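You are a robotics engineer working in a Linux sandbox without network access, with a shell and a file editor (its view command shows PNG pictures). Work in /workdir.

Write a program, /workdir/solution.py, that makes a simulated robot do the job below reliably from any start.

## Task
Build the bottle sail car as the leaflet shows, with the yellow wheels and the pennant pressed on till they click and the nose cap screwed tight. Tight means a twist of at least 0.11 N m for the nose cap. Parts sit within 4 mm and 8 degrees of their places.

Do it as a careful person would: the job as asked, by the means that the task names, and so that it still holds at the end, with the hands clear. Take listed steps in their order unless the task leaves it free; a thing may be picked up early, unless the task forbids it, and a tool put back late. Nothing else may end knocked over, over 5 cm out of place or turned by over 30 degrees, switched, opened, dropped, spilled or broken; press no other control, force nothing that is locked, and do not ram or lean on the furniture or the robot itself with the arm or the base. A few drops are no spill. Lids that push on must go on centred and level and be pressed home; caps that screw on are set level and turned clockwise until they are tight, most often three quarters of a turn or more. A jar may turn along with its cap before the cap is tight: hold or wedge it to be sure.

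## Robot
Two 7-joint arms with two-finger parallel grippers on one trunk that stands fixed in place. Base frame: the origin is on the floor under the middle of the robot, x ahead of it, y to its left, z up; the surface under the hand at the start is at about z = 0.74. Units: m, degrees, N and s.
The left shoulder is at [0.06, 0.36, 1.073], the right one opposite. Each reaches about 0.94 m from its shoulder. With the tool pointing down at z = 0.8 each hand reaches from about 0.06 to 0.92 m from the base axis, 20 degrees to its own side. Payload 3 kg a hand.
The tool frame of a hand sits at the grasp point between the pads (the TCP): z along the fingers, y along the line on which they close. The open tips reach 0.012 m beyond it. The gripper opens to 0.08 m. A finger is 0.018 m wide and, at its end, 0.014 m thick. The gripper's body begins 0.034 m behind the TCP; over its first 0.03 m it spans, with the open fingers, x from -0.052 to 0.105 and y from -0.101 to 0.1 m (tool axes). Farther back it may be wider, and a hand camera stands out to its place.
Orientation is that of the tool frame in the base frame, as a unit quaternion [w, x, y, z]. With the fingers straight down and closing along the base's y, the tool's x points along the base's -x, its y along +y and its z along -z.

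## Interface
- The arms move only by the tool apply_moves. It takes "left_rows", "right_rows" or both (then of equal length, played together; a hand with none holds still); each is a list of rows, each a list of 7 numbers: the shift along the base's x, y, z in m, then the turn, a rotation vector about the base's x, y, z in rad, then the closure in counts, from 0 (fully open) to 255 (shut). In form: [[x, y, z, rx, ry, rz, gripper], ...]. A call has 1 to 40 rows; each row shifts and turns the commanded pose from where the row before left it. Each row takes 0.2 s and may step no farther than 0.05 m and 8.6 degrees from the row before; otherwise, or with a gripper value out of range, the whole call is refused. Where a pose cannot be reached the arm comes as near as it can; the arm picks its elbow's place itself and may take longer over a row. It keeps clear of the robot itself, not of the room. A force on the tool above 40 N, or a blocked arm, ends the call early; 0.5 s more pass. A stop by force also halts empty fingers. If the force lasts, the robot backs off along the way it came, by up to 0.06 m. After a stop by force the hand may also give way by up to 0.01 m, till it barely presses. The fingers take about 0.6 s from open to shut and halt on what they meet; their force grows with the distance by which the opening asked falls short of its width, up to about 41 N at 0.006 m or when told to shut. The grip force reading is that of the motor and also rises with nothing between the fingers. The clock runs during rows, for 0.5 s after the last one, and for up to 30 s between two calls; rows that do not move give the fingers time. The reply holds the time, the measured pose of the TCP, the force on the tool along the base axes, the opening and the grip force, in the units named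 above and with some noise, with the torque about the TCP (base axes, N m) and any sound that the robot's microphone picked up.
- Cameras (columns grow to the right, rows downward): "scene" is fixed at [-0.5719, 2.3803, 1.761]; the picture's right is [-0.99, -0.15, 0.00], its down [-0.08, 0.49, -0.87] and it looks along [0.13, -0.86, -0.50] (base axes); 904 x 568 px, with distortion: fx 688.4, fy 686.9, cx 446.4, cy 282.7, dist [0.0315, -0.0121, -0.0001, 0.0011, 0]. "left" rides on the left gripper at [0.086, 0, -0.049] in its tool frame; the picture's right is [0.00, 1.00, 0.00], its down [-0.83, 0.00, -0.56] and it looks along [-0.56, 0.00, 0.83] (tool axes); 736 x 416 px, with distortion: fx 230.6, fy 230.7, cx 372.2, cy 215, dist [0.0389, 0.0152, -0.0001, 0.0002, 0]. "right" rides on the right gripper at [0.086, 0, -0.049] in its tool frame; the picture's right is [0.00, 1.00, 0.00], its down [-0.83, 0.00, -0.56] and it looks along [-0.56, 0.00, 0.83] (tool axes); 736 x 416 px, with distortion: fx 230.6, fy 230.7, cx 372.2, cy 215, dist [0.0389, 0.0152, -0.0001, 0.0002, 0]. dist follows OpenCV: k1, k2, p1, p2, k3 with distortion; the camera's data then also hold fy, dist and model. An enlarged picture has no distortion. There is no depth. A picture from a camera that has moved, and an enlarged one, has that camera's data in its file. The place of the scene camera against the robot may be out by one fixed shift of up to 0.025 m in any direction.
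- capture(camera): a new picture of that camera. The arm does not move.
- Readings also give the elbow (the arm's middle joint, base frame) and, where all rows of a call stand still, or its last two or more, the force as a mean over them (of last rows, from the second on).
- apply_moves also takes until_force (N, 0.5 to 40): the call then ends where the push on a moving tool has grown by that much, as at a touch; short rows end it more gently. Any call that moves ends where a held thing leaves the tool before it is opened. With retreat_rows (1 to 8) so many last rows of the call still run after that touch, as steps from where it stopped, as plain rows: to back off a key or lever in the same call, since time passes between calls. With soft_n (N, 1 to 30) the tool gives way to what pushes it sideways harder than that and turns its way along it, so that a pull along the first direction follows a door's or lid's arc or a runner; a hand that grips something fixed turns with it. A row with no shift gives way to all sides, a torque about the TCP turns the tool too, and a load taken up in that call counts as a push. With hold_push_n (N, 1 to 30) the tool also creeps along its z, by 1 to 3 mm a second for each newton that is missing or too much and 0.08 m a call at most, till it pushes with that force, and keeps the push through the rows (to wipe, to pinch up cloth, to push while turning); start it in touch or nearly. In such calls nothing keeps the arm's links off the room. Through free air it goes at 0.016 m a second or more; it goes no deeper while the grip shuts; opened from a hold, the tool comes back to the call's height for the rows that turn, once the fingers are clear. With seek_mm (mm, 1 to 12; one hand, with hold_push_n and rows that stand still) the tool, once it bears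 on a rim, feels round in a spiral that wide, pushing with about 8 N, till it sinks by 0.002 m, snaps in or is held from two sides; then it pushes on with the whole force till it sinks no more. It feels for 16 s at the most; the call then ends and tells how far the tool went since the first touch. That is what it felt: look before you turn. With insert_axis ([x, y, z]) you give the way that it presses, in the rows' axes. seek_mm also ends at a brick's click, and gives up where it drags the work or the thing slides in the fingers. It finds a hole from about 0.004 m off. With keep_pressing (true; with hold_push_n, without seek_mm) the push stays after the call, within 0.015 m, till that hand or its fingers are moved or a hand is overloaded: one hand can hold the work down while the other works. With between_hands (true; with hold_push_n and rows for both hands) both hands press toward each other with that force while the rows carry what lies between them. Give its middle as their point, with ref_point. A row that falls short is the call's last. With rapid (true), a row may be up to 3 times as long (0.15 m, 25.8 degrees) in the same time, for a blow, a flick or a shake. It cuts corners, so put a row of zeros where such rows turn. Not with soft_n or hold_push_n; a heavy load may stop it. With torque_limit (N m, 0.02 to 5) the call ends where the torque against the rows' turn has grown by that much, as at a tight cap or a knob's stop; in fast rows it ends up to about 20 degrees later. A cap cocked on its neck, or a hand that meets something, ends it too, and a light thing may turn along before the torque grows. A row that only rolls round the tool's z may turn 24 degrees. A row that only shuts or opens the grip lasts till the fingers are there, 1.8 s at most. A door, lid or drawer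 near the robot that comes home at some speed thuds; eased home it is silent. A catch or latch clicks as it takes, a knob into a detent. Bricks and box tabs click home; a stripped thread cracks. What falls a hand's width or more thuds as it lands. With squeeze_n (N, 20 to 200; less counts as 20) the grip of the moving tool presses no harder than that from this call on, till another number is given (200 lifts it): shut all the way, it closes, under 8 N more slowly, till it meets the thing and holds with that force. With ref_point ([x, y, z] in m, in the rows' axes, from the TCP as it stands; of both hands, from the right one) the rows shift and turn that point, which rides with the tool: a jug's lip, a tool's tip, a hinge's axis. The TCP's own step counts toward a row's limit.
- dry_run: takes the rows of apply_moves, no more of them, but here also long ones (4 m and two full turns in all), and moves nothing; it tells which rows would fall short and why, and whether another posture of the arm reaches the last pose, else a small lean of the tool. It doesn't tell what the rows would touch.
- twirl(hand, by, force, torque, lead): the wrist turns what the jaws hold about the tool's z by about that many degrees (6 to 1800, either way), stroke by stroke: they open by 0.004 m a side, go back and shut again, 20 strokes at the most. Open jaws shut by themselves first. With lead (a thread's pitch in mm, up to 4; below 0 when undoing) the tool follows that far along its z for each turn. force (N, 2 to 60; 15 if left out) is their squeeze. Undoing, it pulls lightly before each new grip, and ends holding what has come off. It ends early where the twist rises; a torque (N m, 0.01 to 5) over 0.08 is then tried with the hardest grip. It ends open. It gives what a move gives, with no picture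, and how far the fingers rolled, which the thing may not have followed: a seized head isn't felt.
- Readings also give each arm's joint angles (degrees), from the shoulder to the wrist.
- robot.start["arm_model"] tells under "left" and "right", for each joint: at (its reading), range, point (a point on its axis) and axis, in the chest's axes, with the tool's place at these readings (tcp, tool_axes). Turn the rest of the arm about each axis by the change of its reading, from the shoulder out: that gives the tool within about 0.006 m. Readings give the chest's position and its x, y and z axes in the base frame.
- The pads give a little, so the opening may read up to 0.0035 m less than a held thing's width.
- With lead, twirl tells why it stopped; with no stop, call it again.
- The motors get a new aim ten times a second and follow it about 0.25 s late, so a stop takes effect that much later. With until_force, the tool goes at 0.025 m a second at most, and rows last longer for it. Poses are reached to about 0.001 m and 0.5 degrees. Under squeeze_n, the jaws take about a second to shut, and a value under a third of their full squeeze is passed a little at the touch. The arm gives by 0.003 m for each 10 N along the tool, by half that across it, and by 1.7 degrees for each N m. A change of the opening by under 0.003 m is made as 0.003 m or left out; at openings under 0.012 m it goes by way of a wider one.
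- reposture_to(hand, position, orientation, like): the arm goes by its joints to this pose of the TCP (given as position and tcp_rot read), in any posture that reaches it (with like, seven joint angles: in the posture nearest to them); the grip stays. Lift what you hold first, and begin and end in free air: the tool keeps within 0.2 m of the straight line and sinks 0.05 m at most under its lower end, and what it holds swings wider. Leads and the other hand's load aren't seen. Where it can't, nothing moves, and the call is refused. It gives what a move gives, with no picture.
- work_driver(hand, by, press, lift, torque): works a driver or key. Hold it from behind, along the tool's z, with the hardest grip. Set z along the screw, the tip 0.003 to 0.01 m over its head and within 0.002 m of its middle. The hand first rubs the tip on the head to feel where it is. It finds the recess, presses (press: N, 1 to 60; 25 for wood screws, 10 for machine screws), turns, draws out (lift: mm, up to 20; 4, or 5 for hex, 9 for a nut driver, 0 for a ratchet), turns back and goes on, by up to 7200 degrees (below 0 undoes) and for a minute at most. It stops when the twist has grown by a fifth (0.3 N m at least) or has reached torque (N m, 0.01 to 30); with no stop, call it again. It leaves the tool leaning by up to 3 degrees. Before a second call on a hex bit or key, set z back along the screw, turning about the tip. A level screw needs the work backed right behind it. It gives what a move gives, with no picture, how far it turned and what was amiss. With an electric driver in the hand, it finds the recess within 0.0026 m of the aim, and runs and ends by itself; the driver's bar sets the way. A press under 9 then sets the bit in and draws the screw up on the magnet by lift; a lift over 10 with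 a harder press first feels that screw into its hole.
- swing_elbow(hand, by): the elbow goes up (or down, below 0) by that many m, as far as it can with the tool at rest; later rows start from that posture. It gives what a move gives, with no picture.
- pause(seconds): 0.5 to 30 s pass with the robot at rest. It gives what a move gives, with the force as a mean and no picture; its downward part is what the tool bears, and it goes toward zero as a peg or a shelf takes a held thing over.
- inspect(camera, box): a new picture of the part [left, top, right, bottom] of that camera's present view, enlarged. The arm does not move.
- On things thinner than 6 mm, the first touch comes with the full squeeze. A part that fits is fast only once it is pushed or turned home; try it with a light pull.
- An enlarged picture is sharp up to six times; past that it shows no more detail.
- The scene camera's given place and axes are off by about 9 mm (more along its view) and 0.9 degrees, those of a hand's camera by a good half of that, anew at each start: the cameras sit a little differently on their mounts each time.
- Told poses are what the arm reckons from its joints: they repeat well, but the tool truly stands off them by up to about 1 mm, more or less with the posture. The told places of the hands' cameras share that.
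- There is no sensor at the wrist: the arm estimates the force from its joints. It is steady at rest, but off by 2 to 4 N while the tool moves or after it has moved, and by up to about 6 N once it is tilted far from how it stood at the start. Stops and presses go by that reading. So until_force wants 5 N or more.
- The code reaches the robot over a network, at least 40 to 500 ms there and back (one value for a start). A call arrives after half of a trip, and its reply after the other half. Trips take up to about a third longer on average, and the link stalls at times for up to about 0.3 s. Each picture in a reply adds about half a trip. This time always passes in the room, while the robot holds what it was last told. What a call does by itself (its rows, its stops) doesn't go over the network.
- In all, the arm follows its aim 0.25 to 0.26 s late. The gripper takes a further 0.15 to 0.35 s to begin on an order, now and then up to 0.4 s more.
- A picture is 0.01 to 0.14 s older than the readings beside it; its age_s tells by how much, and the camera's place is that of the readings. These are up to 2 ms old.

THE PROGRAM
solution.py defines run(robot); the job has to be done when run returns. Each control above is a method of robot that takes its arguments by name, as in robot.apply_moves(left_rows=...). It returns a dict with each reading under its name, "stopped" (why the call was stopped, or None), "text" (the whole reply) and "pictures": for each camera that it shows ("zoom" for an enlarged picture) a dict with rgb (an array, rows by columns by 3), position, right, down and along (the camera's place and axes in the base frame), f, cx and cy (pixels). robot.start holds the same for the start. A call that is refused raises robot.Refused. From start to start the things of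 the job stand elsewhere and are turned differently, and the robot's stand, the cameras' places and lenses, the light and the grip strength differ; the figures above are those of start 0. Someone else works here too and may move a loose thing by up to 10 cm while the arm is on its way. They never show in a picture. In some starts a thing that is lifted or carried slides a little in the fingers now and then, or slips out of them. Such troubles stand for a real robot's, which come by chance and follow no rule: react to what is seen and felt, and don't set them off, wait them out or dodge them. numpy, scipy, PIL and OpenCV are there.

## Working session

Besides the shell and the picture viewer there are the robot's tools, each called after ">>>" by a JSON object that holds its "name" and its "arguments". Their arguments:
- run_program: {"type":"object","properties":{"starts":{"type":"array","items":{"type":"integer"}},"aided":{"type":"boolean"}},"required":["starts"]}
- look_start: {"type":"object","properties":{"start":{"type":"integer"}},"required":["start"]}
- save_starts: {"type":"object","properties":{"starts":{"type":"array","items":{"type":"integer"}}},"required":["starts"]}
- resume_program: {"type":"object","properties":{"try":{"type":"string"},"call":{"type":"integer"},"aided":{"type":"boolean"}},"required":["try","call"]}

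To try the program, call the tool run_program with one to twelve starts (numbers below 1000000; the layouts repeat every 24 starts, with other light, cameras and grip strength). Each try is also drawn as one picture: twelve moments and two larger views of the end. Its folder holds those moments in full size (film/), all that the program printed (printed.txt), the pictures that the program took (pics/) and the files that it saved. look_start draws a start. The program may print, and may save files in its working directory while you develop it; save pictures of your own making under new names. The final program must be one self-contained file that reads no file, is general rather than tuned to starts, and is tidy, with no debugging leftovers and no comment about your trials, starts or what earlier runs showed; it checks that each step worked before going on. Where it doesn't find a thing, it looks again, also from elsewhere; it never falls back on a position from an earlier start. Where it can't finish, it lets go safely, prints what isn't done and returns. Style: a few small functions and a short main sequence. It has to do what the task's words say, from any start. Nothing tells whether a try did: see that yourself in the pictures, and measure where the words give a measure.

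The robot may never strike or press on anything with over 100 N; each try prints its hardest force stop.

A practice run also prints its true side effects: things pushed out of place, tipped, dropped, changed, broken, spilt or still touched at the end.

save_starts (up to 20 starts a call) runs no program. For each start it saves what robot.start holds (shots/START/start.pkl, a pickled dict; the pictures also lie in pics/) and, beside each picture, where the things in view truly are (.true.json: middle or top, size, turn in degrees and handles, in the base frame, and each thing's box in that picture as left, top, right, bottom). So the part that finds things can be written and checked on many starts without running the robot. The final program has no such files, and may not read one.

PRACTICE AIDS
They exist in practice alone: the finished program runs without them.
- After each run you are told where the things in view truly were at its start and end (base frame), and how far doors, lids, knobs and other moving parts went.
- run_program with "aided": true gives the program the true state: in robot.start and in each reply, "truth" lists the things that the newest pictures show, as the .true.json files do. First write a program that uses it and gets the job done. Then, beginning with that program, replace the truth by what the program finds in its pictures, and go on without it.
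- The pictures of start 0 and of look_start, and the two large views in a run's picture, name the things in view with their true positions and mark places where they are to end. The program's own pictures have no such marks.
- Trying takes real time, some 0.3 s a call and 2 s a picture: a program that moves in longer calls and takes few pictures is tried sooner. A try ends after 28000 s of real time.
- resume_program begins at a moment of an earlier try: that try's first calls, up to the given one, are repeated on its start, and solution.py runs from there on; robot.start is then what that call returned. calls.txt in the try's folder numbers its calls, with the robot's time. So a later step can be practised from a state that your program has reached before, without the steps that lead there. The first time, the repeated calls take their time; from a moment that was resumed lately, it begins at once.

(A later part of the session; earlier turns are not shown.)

```bash
cd /workdir; cat e17.py; cat dev.py; cat t9.py; cat fakeall.sh lg.sh mk.py
```

```text
# dev: cap torque profile (126), drops of fin/mast/sail/pennant (125), drops of axles/wheels/bottle (128)
_take=take; DROPPED=collections.Counter(); DROPS=[]
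def take(plan,thing):
    had=thing.carrier is plan.hand; r=_take(plan,thing); hand=plan.hand; cell=hand.cell
    if r and not had and thing.kind in DROPS and not DROPPED[thing]:
        DROPPED[thing]+=1; way=unit((cell.car.middle-thing.middle)*(1,1,0))
        try: travel(hand,shift(*50*way+25*Z)@hand.pose)
        except Trouble: pass
        hand.set_jaws(hand.width+25); cell.lose(thing); log('DROP',thing.kind.name); hand.expect=0
        raise Trouble('slipped on purpose')
    return r
def few(cell,step,*a):
    n=0
    for attempt in range(9):
        try:
            if attempt: recover(cell)
            step(cell,*a); return True
        except Trouble as trouble:
            print(f"{trouble}; backing off"); log("TROUBLE", trouble); n+='slipped' not in str(trouble)
            if isinstance(trouble, NoRoom): cell.shunned.append(stand_of(cell.car))
            if n>=3: break
    try: recover(cell)
    except Trouble as e: log("TROUBLE in recover", e)
def cap_test(cell):
    seat=SEATS['cap']; survey(cell); bottle=cell.built['bottle']; up=shift(z=15)
    hold(cell.right,bottle,seat.hold); cell.right.go(up@cell.right.pose,3); bottle.pose=up@bottle.pose
    seat=seat._replace(tool=up@seat.tool); cap,plan=fetch_for(cell,seat,cell.car.pose); hand,holder=plan.hand,cell.right
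    axis=cell.seat_pose(seat); plan=plan._replace(end=axis@turn(z=STROKE/2)@inv(axis)@plan.end)
    line_up(plan,cap,seat); hand.follow([tool_at(plan,cap,seat,seat.stroke+2)]*3); push(plan,cap,seat,4); sight(hand,cap,seat); log('cap stands',standing(cell,cap,seat))
    axis,start=cell.seat_pose(seat),hand.pose
    def read(n):
        r=[]
        for i in range(n):
            if i: cell.call('pause',seconds=0.5)
            r.append([holder.torque@axis[:3,2],hand.torque@axis[:3,2],holder.force@axis[:3,2],hand.force@axis[:3,2]])
        return np.array(r)
    r=read(10); idle=r.mean(axis=0); log('idle',*np.c_[idle,r.std(axis=0)].ravel().round(3).tolist())
    r=[]
    for i in range(5): cell.call('pause',seconds=2.0); r.append(holder.torque@axis[:3,2])
    log('long pauses',np.round(r,3).tolist(),cell.reply['text'][:600].replace('\n',' | '))
    high=0
    for stroke in range(14):
        for angle in range(4,41,4):
            stop=hand.follow([axis@turn(z=-4)@inv(axis)@hand.pose]*3,torque_limit=0.12)
            r=idle-read(3).mean(axis=0); true=gap_between(start,hand.pose)[1]
            log('screw',stroke,angle,'%.1f twist %.3f own %.3f F %.1f %.1f'%(true,*r),'z %.1f'%moved(inv(axis),place_of(hand.pose))[2],(stop or '')[:90],cell.reply.get('heard') or '')
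            high+=r[0]>0.14
            if high>14 or r[0]>0.9: break
        hand.set_jaws(40); log('open',*(idle-read(4).mean(axis=0)).round(3).tolist())
        if high>14 or r[0]>0.9: break
        hand.go(start,20,7); hand.set_jaws(0); hand.follow([shift(*-0.8*axis[:3,2])@hand.pose]*2)
        log('shut',*(idle-read(3).mean(axis=0)).round(3).tolist())
    cap.ride(bottle); cell.built['cap']=cap; let_go(hand,10); measure([hand],[cap,bottle]); log('cap at',six(cap.offset)); peek(cell,axis)
    cell.right.go(inv(up)@cell.right.pose,3); bottle.pose=inv(up)@bottle.pose; let_go(cell.right)
def run(robot):
    cell=Cell(robot); resume(cell)
    if cell.tag==126:
        if few(cell,fill,'bottle'): few(cell,cap_test)
    if cell.tag==125:
        DROPS.extend([FIN,MAST,SAIL])
        for name in ('fin','mast','sail','pennant'):
            if SEATS[name].base in cell.built: few(cell,fill,name)
        if 'sail' in cell.built:
            s=SEATS['sail']; SEATS['sail']=s._replace(pose=s.pose@turn(z=20)); few(cell,set_right,'sail'); SEATS['sail']=s; cell.built['sail'].offset=s.pose
            few(cell,check_over)
    if cell.tag==128:
        DROPS.extend([AXLE,WHEEL])
        for name in AXLES+WHEELS[:1]:
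            if not few(cell,fill,name): break
    few(cell,stand_clear)


# ======== dev only
import pickle, base64, time, os
np.set_printoptions(precision=1, suppress=True, linewidth=200)
_N=[0]; _CELL=[None]; _LOG=[None]
def log(*a):
    if _LOG[0] is None: _LOG[0]=open('log.txt' if 'Fake' not in globals() else '/tmp/log.txt','w')
    print('%6.1f'%(_CELL[0].reply['t'] if _CELL[0] else 0),*a,file=_LOG[0],flush=True)
def six(T): return step_between(np.eye(4),T)
def draw(view,things,scene):
    im=(np.clip(view.rgb,0,1)**0.85*255).astype(np.uint8).copy()
    bodies=[b for t in {*scene,*things} for b in t.bodies()]
    for t in things:
        m=Match(view,t,1.0,bodies)
        for p,o,s in zip(view.pixels(moved(t.pose,m.points)),m.offsets,m.strengths):
            ok=abs(o)<max(1.2,0.6*m.scale)
            cv2.circle(im,tuple((p*16).round().astype(int)),16,(0,255,0) if ok and s>0.2 else (255,255,0) if ok else (255,0,0),-1,cv2.LINE_AA,4)
    return im[::-1,::-1]
_fit=fit
def fit(doubts,views,scene,reach,*a,**k):
    before=[t.pose for t in doubts]; t0=time.process_time()
    if _CELL[0] is not None and not getattr(fit,'quiet',False) and 'Fake' not in globals():
        T=list({*scene,*doubts}); ix=lambda c: T.index(c) if c in T else None
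        loose=a[0] if a else ()
        pickle.dump(dict(things=[(t.kind.name,t.pose,ix(t.carrier)) for t in T],doubts=[(ix(t),d) for t,d in doubts.items()],reach=reach,play=tuple(a[1]),wider=a[2] if len(a)>2 else None,
            views=[dict(told=v.told,camera=v.camera,f=v.f,centre=v.centre,loose=v in loose,gains=getattr(v,'gains',np.ones(3)),blockers=[(s.corners,p) for s,p in v.blockers]) for v in views]),open(f'fit{_N[0]+1:03d}.pkl','wb'))
    r=_fit(doubts,views,scene,reach,*a,**k)
    if _CELL[0] is not None and not getattr(fit,'quiet',False):
        _N[0]+=1; dt=time.process_time()-t0
        log(f'  fit#{_N[0]} ({dt:.1f}s)',*[f'{t.kind.name} {s.sum()/max(len(s),1):.2f}/{len(s)} d={step_between(b,t.pose)}' for t,b,s in zip(doubts,before,r[1])])
        cv2.imwrite(f'fit{_N[0]:03d}.jpg',np.hstack([draw(v,list(doubts),scene) for v in views[-2:]])[...,::-1])
    return r
_V=[]
def vdict(v): return dict(told=v.told,camera=v.mounted,f=v.f,centre=v.centre,gains=v.gains,blockers=[(s.corners,p) for s,p in v.blockers])
_vi=View.__init__
def _v(self,picture,mount=np.eye(4),gains=np.ones(3),blockers=()): _vi(self,picture,mount,gains,blockers); self.gains=gains; _V.append(self); del _V[:-4]
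View.__init__=_v
_POST=open('postures.txt' if 'Fake' not in globals() and not os.path.exists('src') else '/dev/null','w')
_call=Cell.call; _init=Cell.__init__
def _i(self,robot): _init(self,robot); _CELL[0]=self; self.n=0
def _c(self,control,**a):
    if control=='swing_elbow': log('swing from',getattr(self,a['hand']).posture,place_of(getattr(self,a['hand']).pose))
    try: _call(self,control,**a)
    except Trouble: log('SLIP/REFUSED',self.reply['text'][-200:].replace('\n',' | ')); raise
    r=self.reply
    if 'Fake' not in globals():
        for h in self.hands:
            if h.side+'_rows' in a: print(h.side,r['t'],*h.posture,*h.pose[:3].ravel().round(4),*h.force,*h.torque,*h.other.force,*h.other.torque,file=_POST,flush=True)
    extra={k:v for k,v in r.items() if k not in ('stops so far','text','pictures','t','stopped','truth') and not k.startswith(('left','right','chest'))}
    opts={k:v for k,v in a.items() if not k.endswith('_rows')}
    if control=='swing_elbow': log('SWING',a,getattr(self,a['hand']).posture,'sag %.0f'%getattr(self,a['hand']).sag(getattr(self,a['hand']).posture,getattr(self,a['hand']).pose),place_of(getattr(self,a['hand']).pose),r['text'][:100].replace('\n',' | '))
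    if 'click' in r.get('text','') or 'crack' in r.get('text','') or 'thud' in r.get('text',''): log('TEXT',r['text'][-300:].replace('\n',' | '))
    if r['stopped'] or extra or opts:
        for h in self.hands:
            if h.side+'_rows' in a: log('    ',h.side[0],len(a[h.side+'_rows']),opts,place_of(h.pose),'w%.1f'%h.width,'F',h.force,'M',r[h.side+'_torque'],r['stopped'] or '',extra or '')
_ask=Cell.ask
def _a(self,control,**a):
    r=_ask(self,control,**a)
    if control=='dry_run' and 'short' in r['text']: log('   DRY',len(list(a.values())[0]),r['text'][:170])
    return r
Cell.ask=_a; Cell.__init__=_i; Cell.call=_c
KINDS={k.name:k for k in list(globals().values()) if isinstance(k,Kind)}; KINDS.update({k.holder.name:k.holder for k in KINDS.values() if k.holder})
def show(a):
    if isinstance(a,Thing): return a.kind.name
    if isinstance(a,Hand): return a.side
    if isinstance(a,Plan): return 'plan(inf)' if a.hand is None else f'plan({a.hand.side} c={a.cost:.2f} w={a.width} at {place_of(a.start).round()} z{a.start[:3,2]} x{a.start[:3,0]} -> {place_of(a.end).round()} z{a.end[:3,2]} x{a.end[:3,0]})'
    if isinstance(a,np.ndarray) and a.shape==(4,4): return f'pose{place_of(a).round()} h{heading(a[:3,0]):.0f}'
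    if isinstance(a,(str,int,float,bool)): return str(a)
    if isinstance(a,(list,tuple)) and not isinstance(a,Seat): return '['+' '.join(map(show,a))+']'
    return ''
def traced(name):
    f=globals()[name]
    def g(*a,**k):
        log(name,*[show(x) for x in a]); t=time.process_time()
        try: r=f(*a,**k)
        except Trouble as e: log(name,'TROUBLE',e); raise
        if name.startswith(('plan_')): log('  ->',show(r),'(%.1fs)'%(time.process_time()-t))
        return r
    globals()[name]=g
for _n in 'set_right check_over nudge study plan_meeting plan_rest plan_nudge lower back_off station make_room line_up slide_in press_on empty_hands set_down grasp put let_go fetch hold plan_regrip plan_work_place insert press screw_on calibrate survey recover look_round'.split():
    if _n in globals(): traced(_n)
def quiet(name):
    f=globals()[name]
    def g(*a,**k):
        fit.quiet=True; t=time.process_time(); real=name=='recognise' and 'Fake' not in globals() and _CELL[0]
        if real:
            _N[0]+=1; rec=dict(things=[(t.kind.name,t.pose) for t in a[0].things],cand=[t.kind.name for t in a[1]],place=a[2],table=(a[0].table,a[0].table_half),play=np.max([h.play for h in a[0].hands],axis=0),own=len(a[3])); _V[:]=a[3]
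        try: r=f(*a,**k)
        finally: fit.quiet=False
        if real:
            pickle.dump(dict(rec,views=[vdict(v) for v in _V]),open(f'rec{_N[0]:03d}.pkl','wb'))
            if _CELL[0].reply['t']>330 or not r or r.vague: cv2.imwrite(f'fit{_N[0]:03d}.jpg',np.hstack([draw(v,[r] if r else [],a[0].things) for v in _V[:2]])[...,::-1])
        if name=='recognise' and _CELL[0]: log('  recognise#%d'%_N[0],a[1][0].kind.colour,a[2].round(),'->',r and (r.kind.name,r.middle.round().tolist(),r.pose[2,:3].round(2).tolist(),round(heading(r.pose[:3,0])),'vague'*bool(r.vague)),'%.1fs'%(time.process_time()-t))
        elif name!='recognise' and not r: log('  GONE',a[1].kind.name)
        return r
    globals()[name]=g
quiet('recognise'); quiet('still_there')
def state(h,tag=''): log(tag,h.side,place_of(h.pose),'w%.1f'%h.width,'F',h.force,'M',h.cell.reply[h.side+'_torque'])
def save(cell,name):
    idx=lambda c: None if c is None else c.side if isinstance(c,Hand) else cell.things.index(c)
    d=dict(things=[(t.kind.name,t.offset,idx(t.carrier),{k:v for k,v in t.__dict__.items() if k not in ('kind','offset','carrier')}) for t in cell.things],reply={k:v for k,v in cell.reply.items() if k not in('pictures','text','arm_model','truth')},hands=[(h.closure,h.mount,h.gains) for h in cell.hands],built={k:idx(v) for k,v in cell.built.items() if v in cell.things},table=(cell.table,cell.table_half))
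    pickle.dump(d,open(f'/tmp/fs/{cell.robot.n}_{name}.pkl' if 'Fake' in globals() else f'state_{name}.pkl','wb'))
    log('SAVED',name,'t=%.2f'%cell.reply['t'])
def resume(cell):
    if 'STATE' in globals():
        p=np.array(cell.robot.start['pictures']['left']['position']); q,cell.tag,b=min(STATE,key=lambda s:np.abs(p-s[0]).sum()); restore(cell,b); cell.ready=True; log('RESUMED',cell.tag)
def restore(cell,blob):
    d=pickle.loads(base64.b64decode(blob))
    cell.things=[Thing(KINDS[n] if n in KINDS else holder_kind(KINDS[n.replace(' holder','')]),o) for n,o,c,e in d['things']]
    for t,(n,o,c,e) in zip(cell.things,d['things']):
        t.carrier=None if c is None else getattr(cell,c) if isinstance(c,str) else cell.things[c]; t.__dict__.update(e)
    for h,(c,m,g) in zip(cell.hands,d['hands']): h.closure,h.mount,h.gains=c,m,g
    cell.lost=[]
    for h in cell.hands: h.play=TRUED
    for t in cell.things: t.vague=getattr(t,'vague',False)
    if 'built' in d: cell.built={k:cell.things[v] for k,v in d['built'].items()}; cell.table,cell.table_half=d['table']
def peek(cell,pose):
    if 'Fake' in globals(): return
    _N[0]+=1; vs=[h.view(place_of(pose),35) for h in cell.hands]; log('  peek#%d'%_N[0])
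    cv2.imwrite(f'fit{_N[0]:03d}.jpg',np.hstack([draw(v,[],[]) for v in vs])[...,::-1])
# [DROP=p] [SEED=k] [FROM=name] t9.py N... : whole job on the kinematic fake, with collision check and mock drops
import sys,time,traceback
exec(open('fake.py').read()); exec(open('tw.py').read())
VERB=os.environ.get('V'); DROP=float(os.environ.get('DROP',0)); FROM=os.environ.get('FROM')
def log(*a):
    if VERB and not str(a[0]).startswith(('push','screw','    ')): print('%6.1f'%(_CELL[0].reply['t'] if _CELL[0] else 0),*a,flush=True)
    elif a[0] in('nudge','plan_meeting','plan_rest','DROP','lower'): print('    -',*a[:3],flush=True)
_c0=Cell.__init__
def ci(s,robot): _c0(s,robot); robot.cell=s
Cell.__init__=ci
Hand.view=lambda s,*a,**k: None
fit=lambda d,*a,**k:(1,[np.ones(20)]*len(d))
os.makedirs('/tmp/fs',exist_ok=True)
def resume(cell):
    if FROM:
        b=open(FROM if '/' in FROM else f'/tmp/fs/{cell.robot.n}_{FROM}.pkl','rb').read(); restore(cell,base64.b64encode(b)); cell.ready=True
        cell.robot.r=cell.reply=pickle.loads(b)['reply']
        for h in cell.hands: h.read()
def get_bearings(cell):
    truth_world(cell,truths.load(cell.robot.n)); cell.lost=[]; cell.built={'chassis':cell.all(CHASSIS)[0]}
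    for h in cell.hands: h.play=TRUED
    xs=np.vstack([t.corners for t in cell.things]); cell.table_half=725; cell.table=shift(min(xs[:,0].min()-5,470),np.clip(0,xs[:,1].max()-700,xs[:,1].min()+700))
def survey(cell,kit=None):
    for h in cell.hands: park(h)
    for t in list(cell.lost):
        t.pose=settled(cell,t,swung(t.pose,max(t.kind.stops+t.kind.falls,key=lambda u:unit(u)@t.pose[2,:3]),Z)); cell.note(t)
def study(cell,thing): thing.vague=False
_g=grasp
def grasp(plan,thing):
    plan.hand.expect=plan.width-1
    return _g(plan,thing)
_pn=plan_nudge
def plan_nudge(cell,thing):
    p=_pn(cell,thing)
    if p.hand: p.hand.expect=0; cell.robot.nudge=thing,p
    return p
_take=take
def take(plan,thing):
    had=thing.carrier is plan.hand; r=_take(plan,thing); cell=plan.hand.cell; rng=cell.robot.rng
    if r and not had and rng.random()<DROP and cell.robot.drops[thing]<2 and (thing is not cell.car or len(cell.built)==1):
        cell.robot.drops[thing]+=1; c=thing.middle; cell.lose(thing); ups=thing.kind.stops+thing.kind.falls
        if thing.kind is PENNANT: ups=ups[:2]
        others=np.vstack([t.skin for t in cell.things])
        for k in range(500):
            pose=turn(z=rng.uniform(0,360))@swung(np.eye(4),ups[rng.integers(len(ups))],Z)@shift(*-thing.kind.middle)
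            thing.pose=settled(cell,thing,shift(*c[:2]+rng.normal(0,25+k/3,2))@pose)
            if footing(cell,thing.skin,others)>2.5: break
        log('DROP',thing.kind.name,(thing.middle.round().tolist(),thing.pose[2,:3].round(1).tolist())); plan.hand.expect=0
        raise Trouble('slipped')
    return r
_am=Fake.apply_moves
def clash(s,h,poses):
    c=s.cell; nud=getattr(s,'nudge',None); room=Room(h,max(h.width,0),h.other,ignore=[nud[0]] if nud else []); worst=(0,'')
    for T,q in poses:
        g=room.at(T,q)
        if g<min(-1.3,worst[0]): worst=g,'hand'
        for t in h.load:
            P=T@inv(h.pose)@t.pose; pts=moved(P,t.kind.skin); g=(pts[:,2]-c.floor(pts,-2)).min()
            if g<min(-2.5,worst[0]): worst=g,t.kind.name+' floor'
            for o in c.things:
                if o in h.load or o in c.built.values() or 'holder' in o.kind.name or o.kind is BOARD or np.linalg.norm(o.middle-moved(P,t.kind.middle))>o.kind.radius+t.kind.radius: continue
                g=min(sol.distance(moved(inv(o.pose),pts)).min() for sol in o.kind.shape)
                if g<min(-1,worst[0]): worst=g,t.kind.name+' '+o.kind.name
    if worst[1]: print('   CLASH %s %s %.1f t=%.0f in'%(h.side,worst[1],worst[0],s.r['t']),[f.name for f in traceback.extract_stack() if f.name not in('g','am','follow','go','_c','call','_a','ask','clash','<module>','run','persist','fill')][-4:],flush=True)
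def am(s,**k):
    c=s.cell; s.trace=[]
    r=dict(_am(s,**k)); r['text']=''; r.pop('heard',0); r['stopped']=None
    for h in c.hands:
        if h.side+'_rows' in k:
            if not ('until_force' in k and traceback.extract_stack()[-9].name=='lower' or any(f.name in('lower','push') for f in traceback.extract_stack())): clash(s,h,s.trace[::2]+s.trace[-1:])
            T=s.trace[-1][0]
            if getattr(s,'nudge',None) and gap_between(T,s.nudge[1].end)[0]<1: t,p=s.nudge; t.pose=shift(*(place_of(p.end)-place_of(p.start))*46/55)@t.pose; s.done=True
            elif getattr(s,'done',0): s.nudge=None; s.done=False
            for t in h.load:
                if t.carrier is h and t.kind in (WHEEL,PENNANT):
                    for n,seat in SEATS.items():
                        if seat.kind is t.kind and n not in c.built and seat.base in c.built and np.linalg.norm(place_of(T@t.offset)-place_of(c.seat_pose(seat)))<1.6: r['heard']='snap'
            if 'torque_limit' in k:
                s.turned=getattr(s,'turned',0)+5
                if s.turned>100: r['right_torque']=list(-0.3*c.seat_pose(SEATS['cap'])[:3,2])
    s.r=r
    return r
Fake.apply_moves=am
for n in map(int,sys.argv[1:]):
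    r=Fake(n); r.n=n; r.rng=np.random.default_rng([n,int(os.environ.get('SEED',0))]); r.drops=collections.Counter(); t=time.time(); print('== layout',n,flush=True)
    try: run(r)
    except Exception: traceback.print_exc()
    print('   built',len(r.cell.built)-1,'sim %.0f s, calls %d, cpu %.0f s'%(r.r['t'],r.calls,time.time()-t),'swings',getattr(r,'swings',0),flush=True)
#!/bin/bash
# fakeall.sh tag layouts... (env DROP, SEED) : runs on a snapshot in the background
tag=$1; shift; rm -rf /tmp/w_$tag; mkdir -p /tmp/w_$tag/out; cd /workdir; cp -r src dev.py lib.py fake.py tw.py t9.py truths.py /tmp/w_$tag/; ln -s /workdir/shots /tmp/w_$tag/shots; cd /tmp/w_$tag; sed -i "s#/workdir/#/tmp/w_$tag/#g" lib.py fake.py
export OMP_NUM_THREADS=1
printf '%s\n' "$@" | nohup xargs -P 2 -I{} sh -c 'timeout 900 python t9.py {} > out/{}.txt 2>&1' > /dev/null 2>&1 &
# lg.sh rundir t0 t1
awk -v t=$2 -v u=${3:-99999} '$1>t && $1<u' runs/$1/log.txt | grep -v -E "back_off|let_go|survey|make_room|station|plan_work|fetch|slide_in|until_force.: 8|squeeze_n| (grasp|line_up|hold|put) TROUBLE" | sed -E 's/plan\((left|right) c=[0-9.]+ w=([0-9.]+) at (\[[^]]*\]) (z\[[^]]*\]).*\) /plan(\1 w\2 \3 \4) /; s/ \([0-9.]+s\)//; s/ +/ /g; s/ M \[[^]]*\]//' | cut -c1-170
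# mk.py [final | exp.py [state.pkl]]
import sys,glob,base64,json,os
src=''.join(open(f).read() for f in sorted(glob.glob('src/?_*.py')))
if sys.argv[1:2]!=['final']:
    src+=open('dev.py').read()
    if len(sys.argv)>2: src+='\nSTATE=%r\n'%[(json.load(open(os.path.dirname(f)+'/pics/000_left.json'))['position'],int(f.split('start')[1].split('/')[0]),base64.b64encode(open(f,'rb').read())) for f in sys.argv[2:]]
    if len(sys.argv)>1: src+=open(sys.argv[1]).read()
open('solution.py','w').write(src)
```

```bash
cd /tmp/w_a/out; for i in $(seq 0 23); do echo "== $i: $(grep -c TROUBLE $i.txt) troubles; $(grep -c CLASH $i.txt) clash; $(tail -2 $i.txt | tr '\n' ' ' | cut -c1-150)"; grep -h "TROUBLE" $i.txt | cut -c1-140 | head -4; done
```

```text
== 0: 0 troubles; 2 clash; The sail car is built.    built 10 sim 838 s, calls 351, cpu 125 s swings 3 
== 1: 0 troubles; 4 clash; The sail car is built.    built 10 sim 823 s, calls 334, cpu 133 s swings 1 
== 2: 0 troubles; 0 clash; The sail car is built.    built 10 sim 808 s, calls 328, cpu 104 s swings 5 
== 3: 0 troubles; 0 clash; The sail car is built.    built 10 sim 1075 s, calls 442, cpu 128 s swings 5 
== 4: 0 troubles; 4 clash; The sail car is built.    built 10 sim 742 s, calls 304, cpu 87 s swings 3 
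== 5: 0 troubles; 7 clash; The sail car is built.    built 10 sim 855 s, calls 363, cpu 106 s swings 1 
== 6: 0 troubles; 0 clash; The sail car is built.    built 10 sim 752 s, calls 312, cpu 89 s swings 1 
== 7: 1 troubles; 0 clash; The sail car is built.    built 10 sim 856 s, calls 345, cpu 152 s swings 3 
    - nudge TROUBLE the cap can't be reached
== 8: 0 troubles; 0 clash; The sail car is built.    built 10 sim 763 s, calls 314, cpu 106 s swings 3 
== 9: 0 troubles; 0 clash; The sail car is built.    built 10 sim 761 s, calls 311, cpu 109 s swings 0 
== 10: 0 troubles; 1 clash; The sail car is built.    built 10 sim 794 s, calls 325, cpu 142 s swings 2 
== 11: 0 troubles; 0 clash; The sail car is built.    built 10 sim 795 s, calls 319, cpu 115 s swings 5 
== 12: 0 troubles; 0 clash; The sail car is built.    built 10 sim 755 s, calls 312, cpu 84 s swings 1 
== 13: 0 troubles; 0 clash; The sail car is built.    built 10 sim 770 s, calls 314, cpu 81 s swings 2 
== 14: 0 troubles; 0 clash; The sail car is built.    built 10 sim 798 s, calls 323, cpu 70 s swings 4 
== 15: 0 troubles; 0 clash; The sail car is built.    built 10 sim 816 s, calls 335, cpu 93 s swings 2 
== 16: 0 troubles; 2 clash; The sail car is built.    built 10 sim 812 s, calls 333, cpu 95 s swings 1 
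== 17: 0 troubles; 0 clash; The sail car is built.    built 10 sim 775 s, calls 316, cpu 69 s swings 3 
== 18: 0 troubles; 10 clash; The sail car is built.    built 10 sim 827 s, calls 335, cpu 96 s swings 1 
== 19: 0 troubles; 0 clash; The sail car is built.    built 10 sim 867 s, calls 359, cpu 88 s swings 1 
== 20: 0 troubles; 0 clash; The sail car is built.    built 10 sim 767 s, calls 316, cpu 82 s swings 4 
== 21: 0 troubles; 0 clash; The sail car is built.    built 10 sim 760 s, calls 310, cpu 81 s swings 1 
== 22: 0 troubles; 0 clash; The sail car is built.    built 10 sim 804 s, calls 326, cpu 100 s swings 2 
== 23: 0 troubles; 0 clash; The sail car is built.    built 10 sim 780 s, calls 322, cpu 67 s swings 1 
```

```bash
cd /workdir; ls runs | tr '\n' ' '; for r in runs/02[4-7]*; do echo "== $r"; grep -A14 "grasp .* sail" $r/log.txt 2>/dev/null | grep -E "grasp|squeeze" | sed -E 's/ +/ /g' | cut -c1-210 | head -8; done
```

```text
003_start1 004_start1 005_start1 006_start1 007_start1 008_start1 009_start1 010_start1 011_start0 011_start1 011_start2 011_start3 011_start4 011_start5 012_start1 013_start1 014_start1 015_start1 016_start1 017_start24 018_start25 018_start26 018_start27 018_start28 018_start29 018_start30 018_start31 018_start32 018_start33 019_start24 019_start29 019_start32 020_start1 021_start49 021_start53 021_start56 022_start52 022_start54 022_start64 023_start0 024_start73 024_start78 024_start80 025_start101 025_start102 025_start104 026_start125 026_start126 026_start128 027_start125 027_start126 027_start128 == runs/024_start73
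== runs/024_start78
 525.6 grasp plan(right c=0.00 w=13 at [ 778. -202. 830.] z[-0. 0. -1.] x[-0. -1. -0.] -> [657. -2. 902.] z[-0. -0. -1.] x[-0.1 -1. 0. ]) sail
 544.7 r 1 {'squeeze_n': 200} [ 777.3 -201.9 828.5] w12.5 F [ 0. -0.1 0.3] M [0.06, -0.06, -0.03] 
== runs/024_start80
 499.3 grasp plan(right c=0.12 w=13 at [ 705. -118. 830.] z[-0. 0.2 -1. ] x[ 0.2 -1. -0.2] -> [726. 74. 903.] z[-0. 0.2 -1. ] x[ 0.1 -1. -0.2]) sail
 518.3 r 1 {'squeeze_n': 200} [ 707.1 -116.9 828.2] w12.6 F [ 1.2 -0.4 0.1] M [0.15, 0.14, 0.08] 
 533.4 grasp plan(left c=0.11 w=13 at [ 709. -117. 829.] z[ 0.2 -0.2 -1. ] x[-0.8 0.6 -0.3] -> [726. 74. 903.] z[ 0. -0.3 -0.9] x[-0.1 0.9 -0.3]) sail
 556.1 l 1 {'squeeze_n': 200} [ 707.1 -116.3 828.6] w12.3 F [-0.8 1.3 -1.2] M [-0.08, -0.19, -0.07] 
== runs/025_start101
== runs/025_start102
== runs/025_start104
== runs/026_start125
1087.4 grasp plan(right c=0.01 w=13 at [ 799. -154. 829.] z[-0. 0. -1.] x[-0. -1. -0.] -> [621. -5. 916.] z[-0. -0. -1.] x[ 0. -1. 0.]) sail
1101.5 r 1 {'squeeze_n': 200} [ 801.3 -154. 827.7] w12.2 F [ 0.5 -1.6 -2.2] M [0.23, 0.18, 0.1] 
== runs/026_start126
 983.2 grasp plan(right c=0.00 w=13 at [ 778. -202. 830.] z[-0. 0. -1.] x[-0. -1. -0.] -> [682. -27. 917.] z[-0. -0. -1.] x[-0. -1. 0.]) sail
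 995.5 r 1 {'squeeze_n': 200} [ 778.3 -202.2 828.9] w12.6 F [-0.4 0.5 -0.3] M [-0.01, -0.26, 0.06] 
== runs/026_start128
1332.4 grasp plan(right c=0.00 w=13 at [ 705. -119. 829.] z[-0. 0. -1.] x[ 0.2 -1. -0. ] -> [655. 70. 916.] z[-0. 0. -1.] x[-0.2 -1. 0. ]) sail
1346.7 r 1 {'squeeze_n': 200} [ 706.7 -117.4 827.2] w12.5 F [1.7 0.1 2.8] M [0.07, 0.31, 0.1] {'hardest press of base, trunk or arm so far': '60 N'}
== runs/027_start125
 237.4 grasp plan(right c=0.02 w=13 at [ 799. -154. 829.] z[-0. 0. -1.] x[-0. -1. -0.] -> [736. -4. 902.] z[-0. 0. -1.] x[ 0.2 -1. -0. ]) sail
 253.8 r 1 {'squeeze_n': 200} [ 801. -152.9 827.4] w12.6 F [-1.6 -2.1 1.7] M [0.55, 0.01, 0.15] 
 270.2 grasp plan(right c=0.01 w=13 at [ 781. -111. 829.] z[ 0. 0.1 -1. ] x[-0. -1. -0.1] -> [736. -4. 902.] z[-0. 0. -1.] x[ 0.2 -1. -0. ]) sail
 291.5 r 1 {'squeeze_n': 200} [ 783.1 -110.2 827.5] w7.2 F [-1.2 -2.2 1.1] M [0.24, -0.04, 0.26] 
 291.5 grasp TROUBLE the jaws did not get round the sail
 319.6 grasp plan(right c=0.16 w=13 at [ 784. -110. 828.] z[ 0. 0.4 -0.9] x[-0. -0.9 -0.4] -> [736. -4. 902.] z[-0.1 0.3 -0.9] x[ 0.2 -0.9 -0.3]) sail
 334.5 r 1 {'squeeze_n': 200} [ 783.9 -110.2 828.4] w7.2 F [ 0.3 -1.6 3.5] M [0.14, 0.03, 0.3] 
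 334.5 grasp TROUBLE the jaws did not get round the sail
== runs/027_start126
== runs/027_start128
```

```bash
cd /workdir; grep -E "screw|open|shut|cap stands|cap at|idle" runs/027_start126/log.txt | sed -E 's/ +/ /g' | cut -c1-120 | awk 'NR<12 || NR%4==0'
```

```text
 129.2 cap stands (np.float64(5.734789505047941), np.float64(0.7583143570693136))
 141.0 idle 0.051 0.008 0.156 0.006 -2.767 0.094 4.994 0.094
 157.2 screw 0 4 4.0 twist 0.129 own 0.001 F -0.2 0.7 z 23.5 
 160.5 screw 0 8 8.1 twist 0.207 own 0.001 F 0.4 0.1 z 23.3 
 163.8 screw 0 12 12.2 twist 0.109 own 0.122 F 0.5 0.4 z 23.2 
 167.0 screw 0 16 15.9 twist 0.151 own 0.039 F 0.5 0.2 z 23.2 
 170.3 screw 0 20 20.1 twist 0.379 own 0.070 F 0.5 0.8 z 23.2 
 173.6 screw 0 24 24.2 twist 0.316 own -0.031 F 0.4 0.8 z 22.9 
 176.9 screw 0 28 28.0 twist 0.259 own -0.017 F 0.5 0.5 z 23.0 
 180.2 screw 0 32 32.1 twist 0.247 own 0.013 F 0.3 -0.4 z 23.1 
 183.5 screw 0 36 35.9 twist 0.152 own 0.053 F -0.4 1.2 z 23.4 
 186.8 screw 0 40 40.3 twist 0.080 own 0.042 F 0.2 1.2 z 23.0 
 203.7 screw 1 8 7.7 twist 0.188 own 0.015 F -3.6 4.1 z 23.5 
 217.1 screw 1 24 23.8 twist 0.224 own -0.039 F -3.4 3.6 z 23.5 
 230.5 screw 1 40 39.9 twist -0.009 own -0.046 F -4.4 5.8 z 23.4 
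 247.4 screw 2 8 7.9 twist 0.167 own 0.071 F -4.5 4.0 z 23.6 
```

```bash
cd /workdir; ./lg.sh 027_start125 250 345; ls runs/027_start125 | grep -v -E "^(fit|rec)" ; ls runs/027_start125/pics | tail -12 | tr '\n' ' '
```

```text
 255.4 fit#26 sail 0.78/82 d=[ 0.5 0.5 0.6 0.2 -0. 1. ]
 260.1 DROP sail
 260.1 TROUBLE slipped on purpose
 260.1 recover 
 264.7 SAVED sail t=264.70
 270.2 recognise#27 pink [ 757. -155. 780.] -> ('sail', [781.0, -139.0, 794.0], [-0.06, 0.02, 1.0], -91, '') 4.9s
 270.2 grasp plan(right w13 [ 781. -111. 829.] z[ 0. 0.1 -1. ]) sail
 286.7 fit#28 sail 0.72/80 d=[ 2.9 1.8 -1.4 -0. -0.2 0.1]
 291.5 TROUBLE the jaws did not get round the sail
 291.5 recover 
 296.5 SAVED sail t=296.50
 302.1 study sail
 316.7 swing from [ -3.9 49.9 28.3 78.7 -45.3 37.6 -136.8] [ 829.8 -132.6 916.5]
 317.9 SWING {'hand': 'right', 'by': 0.014674132199784253} [ 5.6 46.9 14.8 80.1 -31. 33.3 -143.4] sag 5 [ 829.7 -132.5 916.3] t: 317.9 | left_position: [0.44, 0.3802, 1.0
 319.6 recognise#29 pink [ 785. -133. 779.] -> ('sail', [784.0, -137.0, 792.0], [-0.07, 0.03, 1.0], -91, '') 2.8s
 319.6 grasp plan(right w13 [ 784. -110. 828.] z[ 0. 0.4 -0.9]) sail
 329.9 fit#30 sail 0.65/86 d=[-0.2 0.4 0.2 -0.1 0.1 0.3]
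 334.5 TROUBLE the jaws did not get round the sail
 334.5 recover 
 339.9 SAVED sail t=339.90
calls.txt
film
film.png
log.txt
pics
postures.txt
printed.txt
solution.py
state_fin.pkl
state_mast.pkl
state_pennant.pkl
state_sail.pkl
370_zoom.json 370_zoom.png 371_zoom.json 371_zoom.png 373_zoom.json 373_zoom.png 374_zoom.json 374_zoom.png 376_zoom.json 376_zoom.png 377_zoom.json 377_zoom.png 
```

```bash
cd /workdir; ls runs/027_start125/fit0{26,27,28,29,30}.jpg; python - <<'E'
import cv2,numpy as np
ims=[cv2.imread(f'runs/027_start125/fit0{n}.jpg') for n in (28,30,29)]
top=np.hstack(ims[:2]); bot=ims[2]
if bot.shape[1]<top.shape[1]: bot=np.pad(bot,((0,0),(0,top.shape[1]-bot.shape[1]),(0,0)))
cv2.imwrite('/tmp/v.jpg',np.vstack([top,bot[:,:top.shape[1]]]))
E
tail -30 runs/027_start125/printed.txt | cut -c1-250; cat runs/027_start125/log.txt | tail -12 | cut -c1-200
```

```text
runs/027_start125/fit026.jpg
runs/027_start125/fit028.jpg
runs/027_start125/fit030.jpg
slipped on purpose; backing off
slipped on purpose; backing off
slipped on purpose; backing off
the jaws did not get round the sail; backing off
the jaws did not get round the sail; backing off
the jaws did not get round the sail; backing off
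 483.0 stands 2.5410823870923247 0.20467489070933065
 483.0 press_on plan(right c=0.18 w=16 at [735.  -5. 932.] z[-0.  0. -1.] x[-0.8 -0.6  0. ] -> [735.  -5. 928.] z[-0.  0. -1.] x[ 0.6 -0.8 -0. ]) pennant pennant
 485.8 push 3 out 2.1 off 0.3 F 4.7 [ 0.2 -0.4  4.7] [1.3 0.7 1.8]
 487.0 push 6 out 1.9 off 0.4 F 7.7 [-0.2 -0.1  7.7] [1.4 0.6 2. ]
 488.2 push 9 out 1.7 off 1.3 F 10.8 [ 0.  -0.9 10.8] [1.2 0.9 1.7]
 489.4 push 10.5 out 1.7 off 1.5 F 12.1 [ 0.  -0.9 12.1] [1.2 0.9 1.5]
 490.6 push 12.0 out 1.5 off 1.6 F 15.0 [ 0.6 -1.6 15. ] [1.2 0.9 1.5]
 491.8 push 13.5 out 1.0 off 2.3 F 16.7 [ 0.4 -2.4 16.7] [1.3 1.  1.4]
 493.0      r 3 {} [735.7  -2.8 930.5] w14.8 F [-0.7 -3.8 18.8] M [0.38, 0.15, 0.26]  {'heard': 'snap'}
 493.0 push 15.0 out 0.4 off 2.3 F 17.7 [-0.1 -2.5 17.7] [1.2 1.  1.5]
 494.2 eased right [734.6  -3.6 931. ] w14.8 F [-1.2 -2.9  1.9] M [0.44, -0.04, 0.17]
 494.2 let_go right 10ls: cannot access 'runs/027_start125/fit027.jpg': No such file or directory
ls: cannot access 'runs/027_start125/fit029.jpg': No such file or directory
[ WARN:0@0.033] global loadsave.cpp:275 findDecoder imread_('runs/027_start125/fit029.jpg'): can't open/read file: check file path/integrity
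Traceback (most recent call last):
  File "<stdin>", line 4, in <module>
AttributeError: 'NoneType' object has no attribute 'shape'
```

View /tmp/v.jpg

```text
The path /tmp/v.jpg does not exist. Please provide a valid path.
```

```bash
cd /workdir; python - <<'E'
import cv2,numpy as np
ims=[cv2.imread(f'runs/027_start125/fit0{n}.jpg') for n in (26,28,30)]
cv2.imwrite('/tmp/v.jpg',np.vstack([np.hstack(ims[:2]),np.hstack([ims[2],0*ims[2]])]))
E
ls runs/027_start125/film; grep -n -i "sail" runs/027_start125/*.txt | grep -v log.txt | head
```

```text
00_0s.png
01_28s.png
02_54s.png
03_77s.png
04_105s.png
05_134s.png
06_175s.png
07_227s.png
08_287s.png
09_336s.png
10_423s.png
11_507s.png
runs/027_start125/printed.txt:4:the jaws did not get round the sail; backing off
runs/027_start125/printed.txt:5:the jaws did not get round the sail; backing off
runs/027_start125/printed.txt:6:the jaws did not get round the sail; backing off
```

View /tmp/v.jpg

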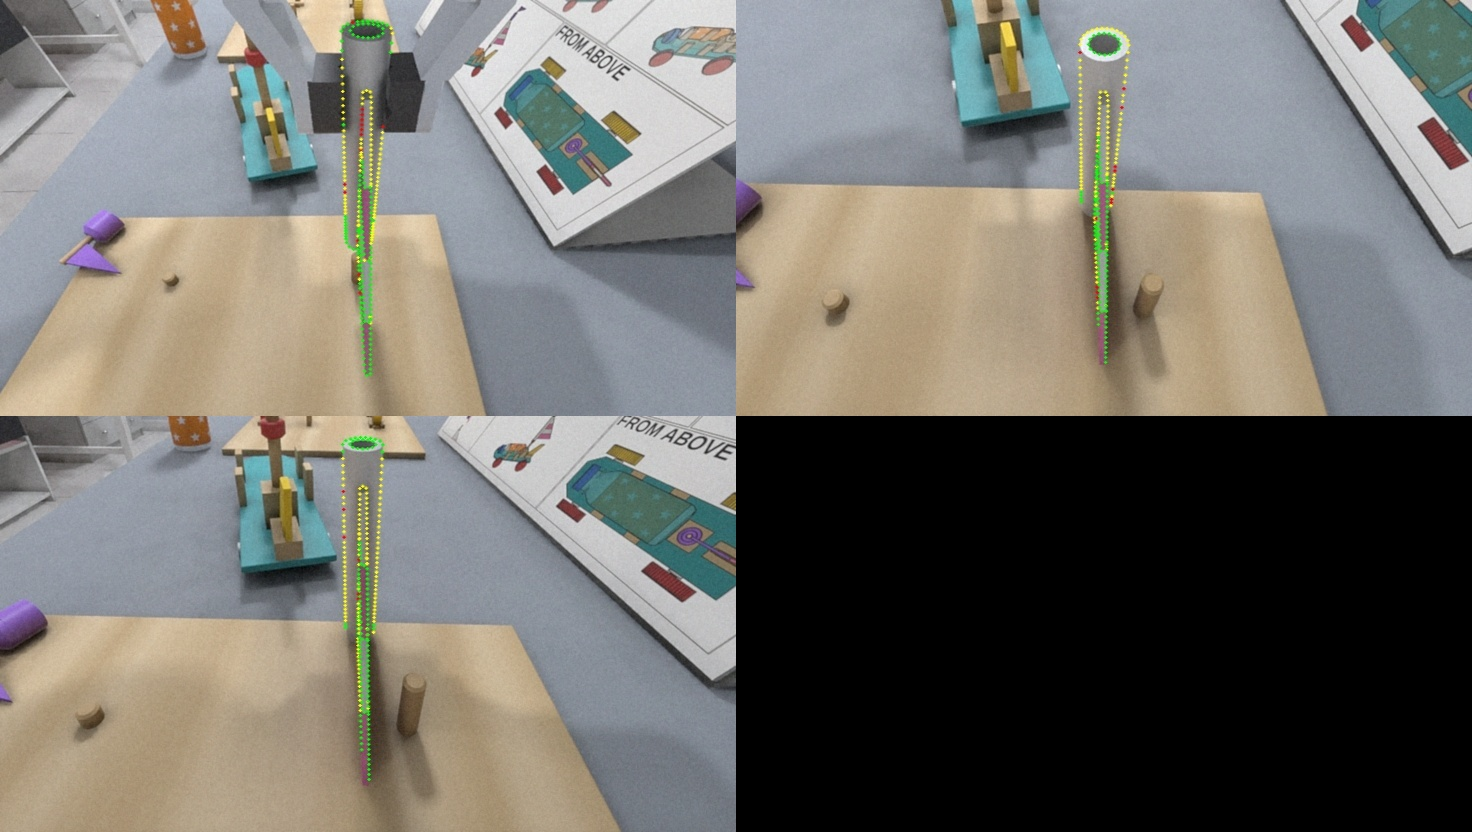

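```bash
cd /workdir; sed -n '1,400p' runs/027_start125/calls.txt | awk '$2>283 && $2<298 || NR==1' | cut -c1-220 | head -20; grep -n -E " (28[5-9]|29[0-7])\.[0-9]" runs/027_start125/calls.txt | cut -c1-200 | head -20; awk '$1=="right" && $2>283 && $2<298' runs/027_start125/postures.txt | awk '{print $2, $13,$17,$21, "F",$22,$23,$24}'; python -c "
import cv2; im=cv2.imread('runs/027_start125/film/09_336s.png'); print(im.shape)"
```

```text
1 0.3 s dry_run
205 286.7 s apply_moves
206 286.8 s inspect
207 288.5 s apply_moves
208 290.3 s apply_moves
209 291.5 s apply_moves
210 292.3 s apply_moves
211 293.5 s apply_moves
212 295.1 s apply_moves
213 296.5 s apply_moves
214 296.7 s dry_run
205:205 286.7 s apply_moves
206:206 286.8 s inspect
207:207 288.5 s apply_moves
208:208 290.3 s apply_moves
209:209 291.5 s apply_moves
210:210 292.3 s apply_moves
211:211 293.5 s apply_moves
212:212 295.1 s apply_moves
213:213 296.5 s apply_moves
214:214 296.7 s dry_run
286.7 779.7 -114.3 874.2 F -2.3 -0.8 2.9
288.5 784.2 -110.0 848.4 F -1.7 -0.3 1.5
290.3 783.2 -110.2 827.2 F -1.1 -2.2 0.6
291.5 783.1 -110.2 827.5 F -1.2 -2.2 1.1
293.5 783.1 -110.3 827.4 F -1.1 -2.2 0.5
295.1 781.7 -112.6 872.8 F -0.9 -0.1 1.0
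296.5 781.7 -112.6 872.8 F -1.1 -0.2 0.9
(400, 640, 3)
```

View /workdir/runs/027_start125/film/09_336s.png

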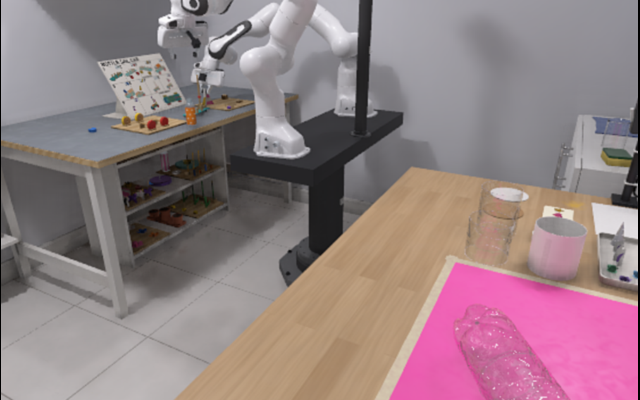

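```bash
cd /workdir; awk '$1>990 && $1<1075' runs/026_start126/log.txt | grep -E " w[0-9]" | sed -E 's/ +/ /g' | cut -c1-130 | head -8; echo; awk '$1>515 && $1<620' runs/024_start80/log.txt | sed -E 's/ +/ /g' | cut -c1-150 | head -40; echo; awk '$1>339 && $1<400' runs/027_start125/log.txt | sed -E 's/ +/ /g' | cut -c1-190 | head -20; sed -n 175,204p runs/027_start125/calls.txt | tr '\n' ';'
```

```text
 994.3 r 5 {'until_force': 8} [ 778.4 -202.1 828.9] w31.5 F [-0.4 0.5 -0.4] M [-0.01, -0.25, 0.05] 
 995.5 r 1 {'squeeze_n': 200} [ 778.3 -202.2 828.9] w12.6 F [-0.4 0.5 -0.3] M [-0.01, -0.26, 0.06] 
1018.3 r 9 {'until_force': 6} [ 682.4 -26.9 1021.2] w12.8 F [ 0.5 0.2 -0.3] M [0.01, -0.18, 0.2] 
1028.0 r 26 {'until_force': 7} [683. -26.9 918.3] w12.8 F [0.5 0.4 1.8] M [-0.03, -0.09, 0.2] 
1055.6 r 6 {'until_force': 8} [ 735.4 -204.5 764.4] w33.8 F [-0.1 0.7 -0.6] M [-0.04, -0.24, 0.29] 
1056.8 r 1 {'squeeze_n': 200} [ 735.5 -204.5 764.4] w15.1 F [ 0. 0.7 -0.7] M [-0.04, -0.21, 0.29] 

 516.9 r 6 {'until_force': 8} [ 707.2 -117. 829.1] w31.4 F [ 1.1 -0.5 0.5] M [0.13, 0.12, 0.08] 
 518.3 r 1 {'squeeze_n': 200} [ 707.1 -116.9 828.2] w12.6 F [ 1.2 -0.4 0.1] M [0.15, 0.14, 0.08] 
 520.0 fit#58 (0.3s) sail 0.78/85 d=[ 1.5 -0.5 -7.5 1.9 -0.2 5. ]
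 520.0 line_up plan(right c=0.12 w=13 at [ 705. -118. 830.] z[-0. 0.2 -1. ] x[ 0.2 -1. -0.2] -> [726. 74. 903.] z[-0. 0.2 -1. ] x[ 0.1 -1. -0.2]) sail
 522.9 SLIP/REFUSED ion: [0.0, 0.0001, 1.073] | chest axes: [[1.0, 0.0, -0.0001], [0.0, 1.0, 0.0], [0.0001, 0.0, 1.0]] | stopped in row 5 (right hand)
 522.9 line_up TROUBLE something slipped out of the right hand
 522.9 TROUBLE something slipped out of the right hand
 522.9 recover 
 522.9 back_off left
 523.8 back_off right
 523.8 let_go right
 528.3 SAVED sail t=528.30
 528.3 survey 
 533.4 recognise#59 pink right [ 711. -150. 780.] -> ('sail', array([ 732., -134., 794.]), [-0.05, -0.0, 1.0], -38) 2.8s
 533.4 fetch sail 
 533.4 grasp plan(left c=0.11 w=13 at [ 709. -117. 829.] z[ 0.2 -0.2 -1. ] x[-0.8 0.6 -0.3] -> [726. 74. 903.] z[ 0. -0.3 -0.9] x[-0.1 0.9 -0.3]) sail
 551.0 fit#60 (0.3s) sail 0.86/161 d=[-2.2 0.1 -0.6 -0.2 -0. -2.3]
 554.9 l 6 {'until_force': 8} [ 707.2 -116.5 828.8] w31.9 F [-0.9 1.4 -1.1] M [-0.05, -0.18, -0.05] 
 556.1 l 1 {'squeeze_n': 200} [ 707.1 -116.3 828.6] w12.3 F [-0.8 1.3 -1.2] M [-0.08, -0.19, -0.07] 
 557.8 fit#61 (0.4s) sail 0.66/144 d=[-0.5 -0.8 -0.6 0.7 1.1 -0.1]
 557.8 line_up plan(left c=0.11 w=13 at [ 709. -117. 829.] z[ 0.2 -0.2 -1. ] x[-0.8 0.6 -0.3] -> [726. 74. 903.] z[ 0. -0.3 -0.9] x[-0.1 0.9 -0.3]) sa
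 568.9 fit#62 (1.4s) sail 0.74/212 d=[ 0.1 -0.8 0.2 -1.3 -0.1 2.9] mast 0.82/83 d=[-0.8 0.4 -0.7 0. 0.2 0.3] chassis 0.94/16 d=[-1. 0.4 -0.4 0.2 0.1 0
 572.4 fit#63 (1.2s) sail 0.80/220 d=[ 0.1 0.5 -0.1 -0.1 -0.1 0.4] mast 0.84/87 d=[-0.2 -0. -0.3 -0. 0. 0.2] chassis 1.00/16 d=[-0.3 -0. -0.1 0.1 -0.1
 572.4 slide_in plan(left c=0.11 w=13 at [ 709. -117. 829.] z[ 0.2 -0.2 -1. ] x[-0.8 0.6 -0.3] -> [726. 74. 903.] z[ 0. -0.3 -0.9] x[-0.1 0.9 -0.3]) s
 576.6 l 9 {'until_force': 6} [ 726. 75.4 1005.9] w12.6 F [ 0.9 -1.1 -2.4] M [0.19, 0.09, -0.13] 
 576.6 fit#64 (1.7s) sail 0.80/223 d=[-0.1 -0.3 0.3 0.1 0.1 -0.2] mast 0.86/79 d=[ 0.2 0.1 0.4 0.1 -0.1 -0. ] chassis 0.86/14 d=[ 0.2 0.1 0.3 -0.1 0. 
 585.0 l 26 {'until_force': 7} [726.5 75.5 904.6] w12.6 F [1.3 0.8 2.4] M [-0.27, 0.15, 0.04] 
 585.0 fit#65 (2.1s) sail 0.76/192 d=[-0.3 -0.8 -0.4 0.5 0.2 0.9] mast 0.81/32 d=[-0.1 -0.9 0.2 0.1 0.3 0. ] chassis 0.98/82 d=[-0.3 -0.8 -0.4 0. 0.3 
 585.0 stands (np.float64(1.395142304991241), np.float64(0.41542877812701684)) [1.5 0.9]
 585.0 let_go left 10
 591.3 SAVED pennant t=591.30
 591.3 survey 
 601.6 fetch pennant 
 601.6 grasp plan(right c=1.93 w=16 at [ 566. -164. 765.] z[-0. -0.6 -0.8] x[-0.1 -0.8 0.6] -> [724. 64. 926.] z[ 0.1 0.8 -0.6] x[-0.1 -0.6 -0.8]) pen
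 614.7 fit#66 (0.3s) pennant 0.99/180 d=[-0.4 -0.5 -0.2 -0.6 -0.3 -0.3]
 618.4 r 6 {'until_force': 8} [ 566. -164. 764.9] w33.9 F [ 0.2 -0.1 -0.3] M [0.11, 0.11, 0.01] 
 619.7 r 1 {'squeeze_n': 200} [ 566. -164. 764.9] w15.1 F [ 0.9 0.8 -1.1] M [-0.02, 0.14, 0.0] 

 339.9 SAVED sail t=339.90
 339.9 survey 
 345.3 fetch sail 
 345.3 study sail
 359.9 swing from [ -6. 50.7 31.3 78.8 -48.4 38.4 -135.5] [ 829.1 -132.6 916.8]
 361.2 SWING {'hand': 'right', 'by': 0.018017849829469013} [ 5.7 46.6 14.6 80.5 -30.7 32.9 -143.5] sag 5 [ 828.9 -132.2 917. ] t: 361.2 | left_position: [0.44, 0.3803, 1.0802] | left_tcp_rot
 362.8 recognise#31 pink [ 785. -132. 779.] -> ('sail', [785.0, -137.0, 792.0], [-0.06, 0.03, 1.0], -91, '') 3.6s
 362.8 grasp plan(right c=0.38 w=13 at [ 784. -110. 828.] z[ 0. 0.6 -0.8] x[-0. 0.8 0.6] -> [736. -4. 902.] z[-0.1 0.5 -0.9] x[-0.2 0.8 0.5]) sail
 379.6 fit#32 (0.3s) sail 0.88/232 d=[-0. 0.6 0.4 0.1 0.1 -0.2]
 382.9 r 6 {'until_force': 8} [ 785.1 -108.7 827.7] w31.3 F [ 0.3 -4.4 1.8] M [0.46, 0.03, 0.2] 
 384.1 r 1 {'squeeze_n': 200} [ 784.6 -108.9 827.8] w7.2 F [ 0.4 -4.7 2.7] M [0.49, 0.06, 0.18] 
 384.1 grasp TROUBLE the jaws did not get round the sail
 384.1 fetch TROUBLE the jaws did not get round the sail
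 384.1 TROUBLE the jaws did not get round the sail
 384.1 recover 
 384.1 back_off left
 384.9 back_off right
 384.9 let_go right
 389.3 SAVED pennant t=389.30
 389.3 survey 
175 248.7 s apply_moves;176 248.8 s inspect;177 250.8 s apply_moves;178 252.6 s apply_moves;179 253.8 s apply_moves;180 255.4 s apply_moves;181 255.5 s inspect;182 256.3 s dry_run;183 258.9 s apply_moves;184 260.1 s apply_moves;185 260.9 s apply_moves;186 261.9 s apply_moves;187 263.5 s apply_moves;188 264.7 s apply_moves;189 265.0 s dry_run;190 270.2 s apply_moves;191 270.3 s inspect;192 270.8 s inspect;193 271.2 s inspect;194 271.6 s inspect;195 272.0 s inspect;196 272.4 s inspect;197 272.9 s inspect;198 273.2 s inspect;199 273.5 s inspect;200 273.6 s inspect;201 273.9 s inspect;202 275.3 s inspect;203 281.1 s apply_moves;204 281.3 s dry_run;
```

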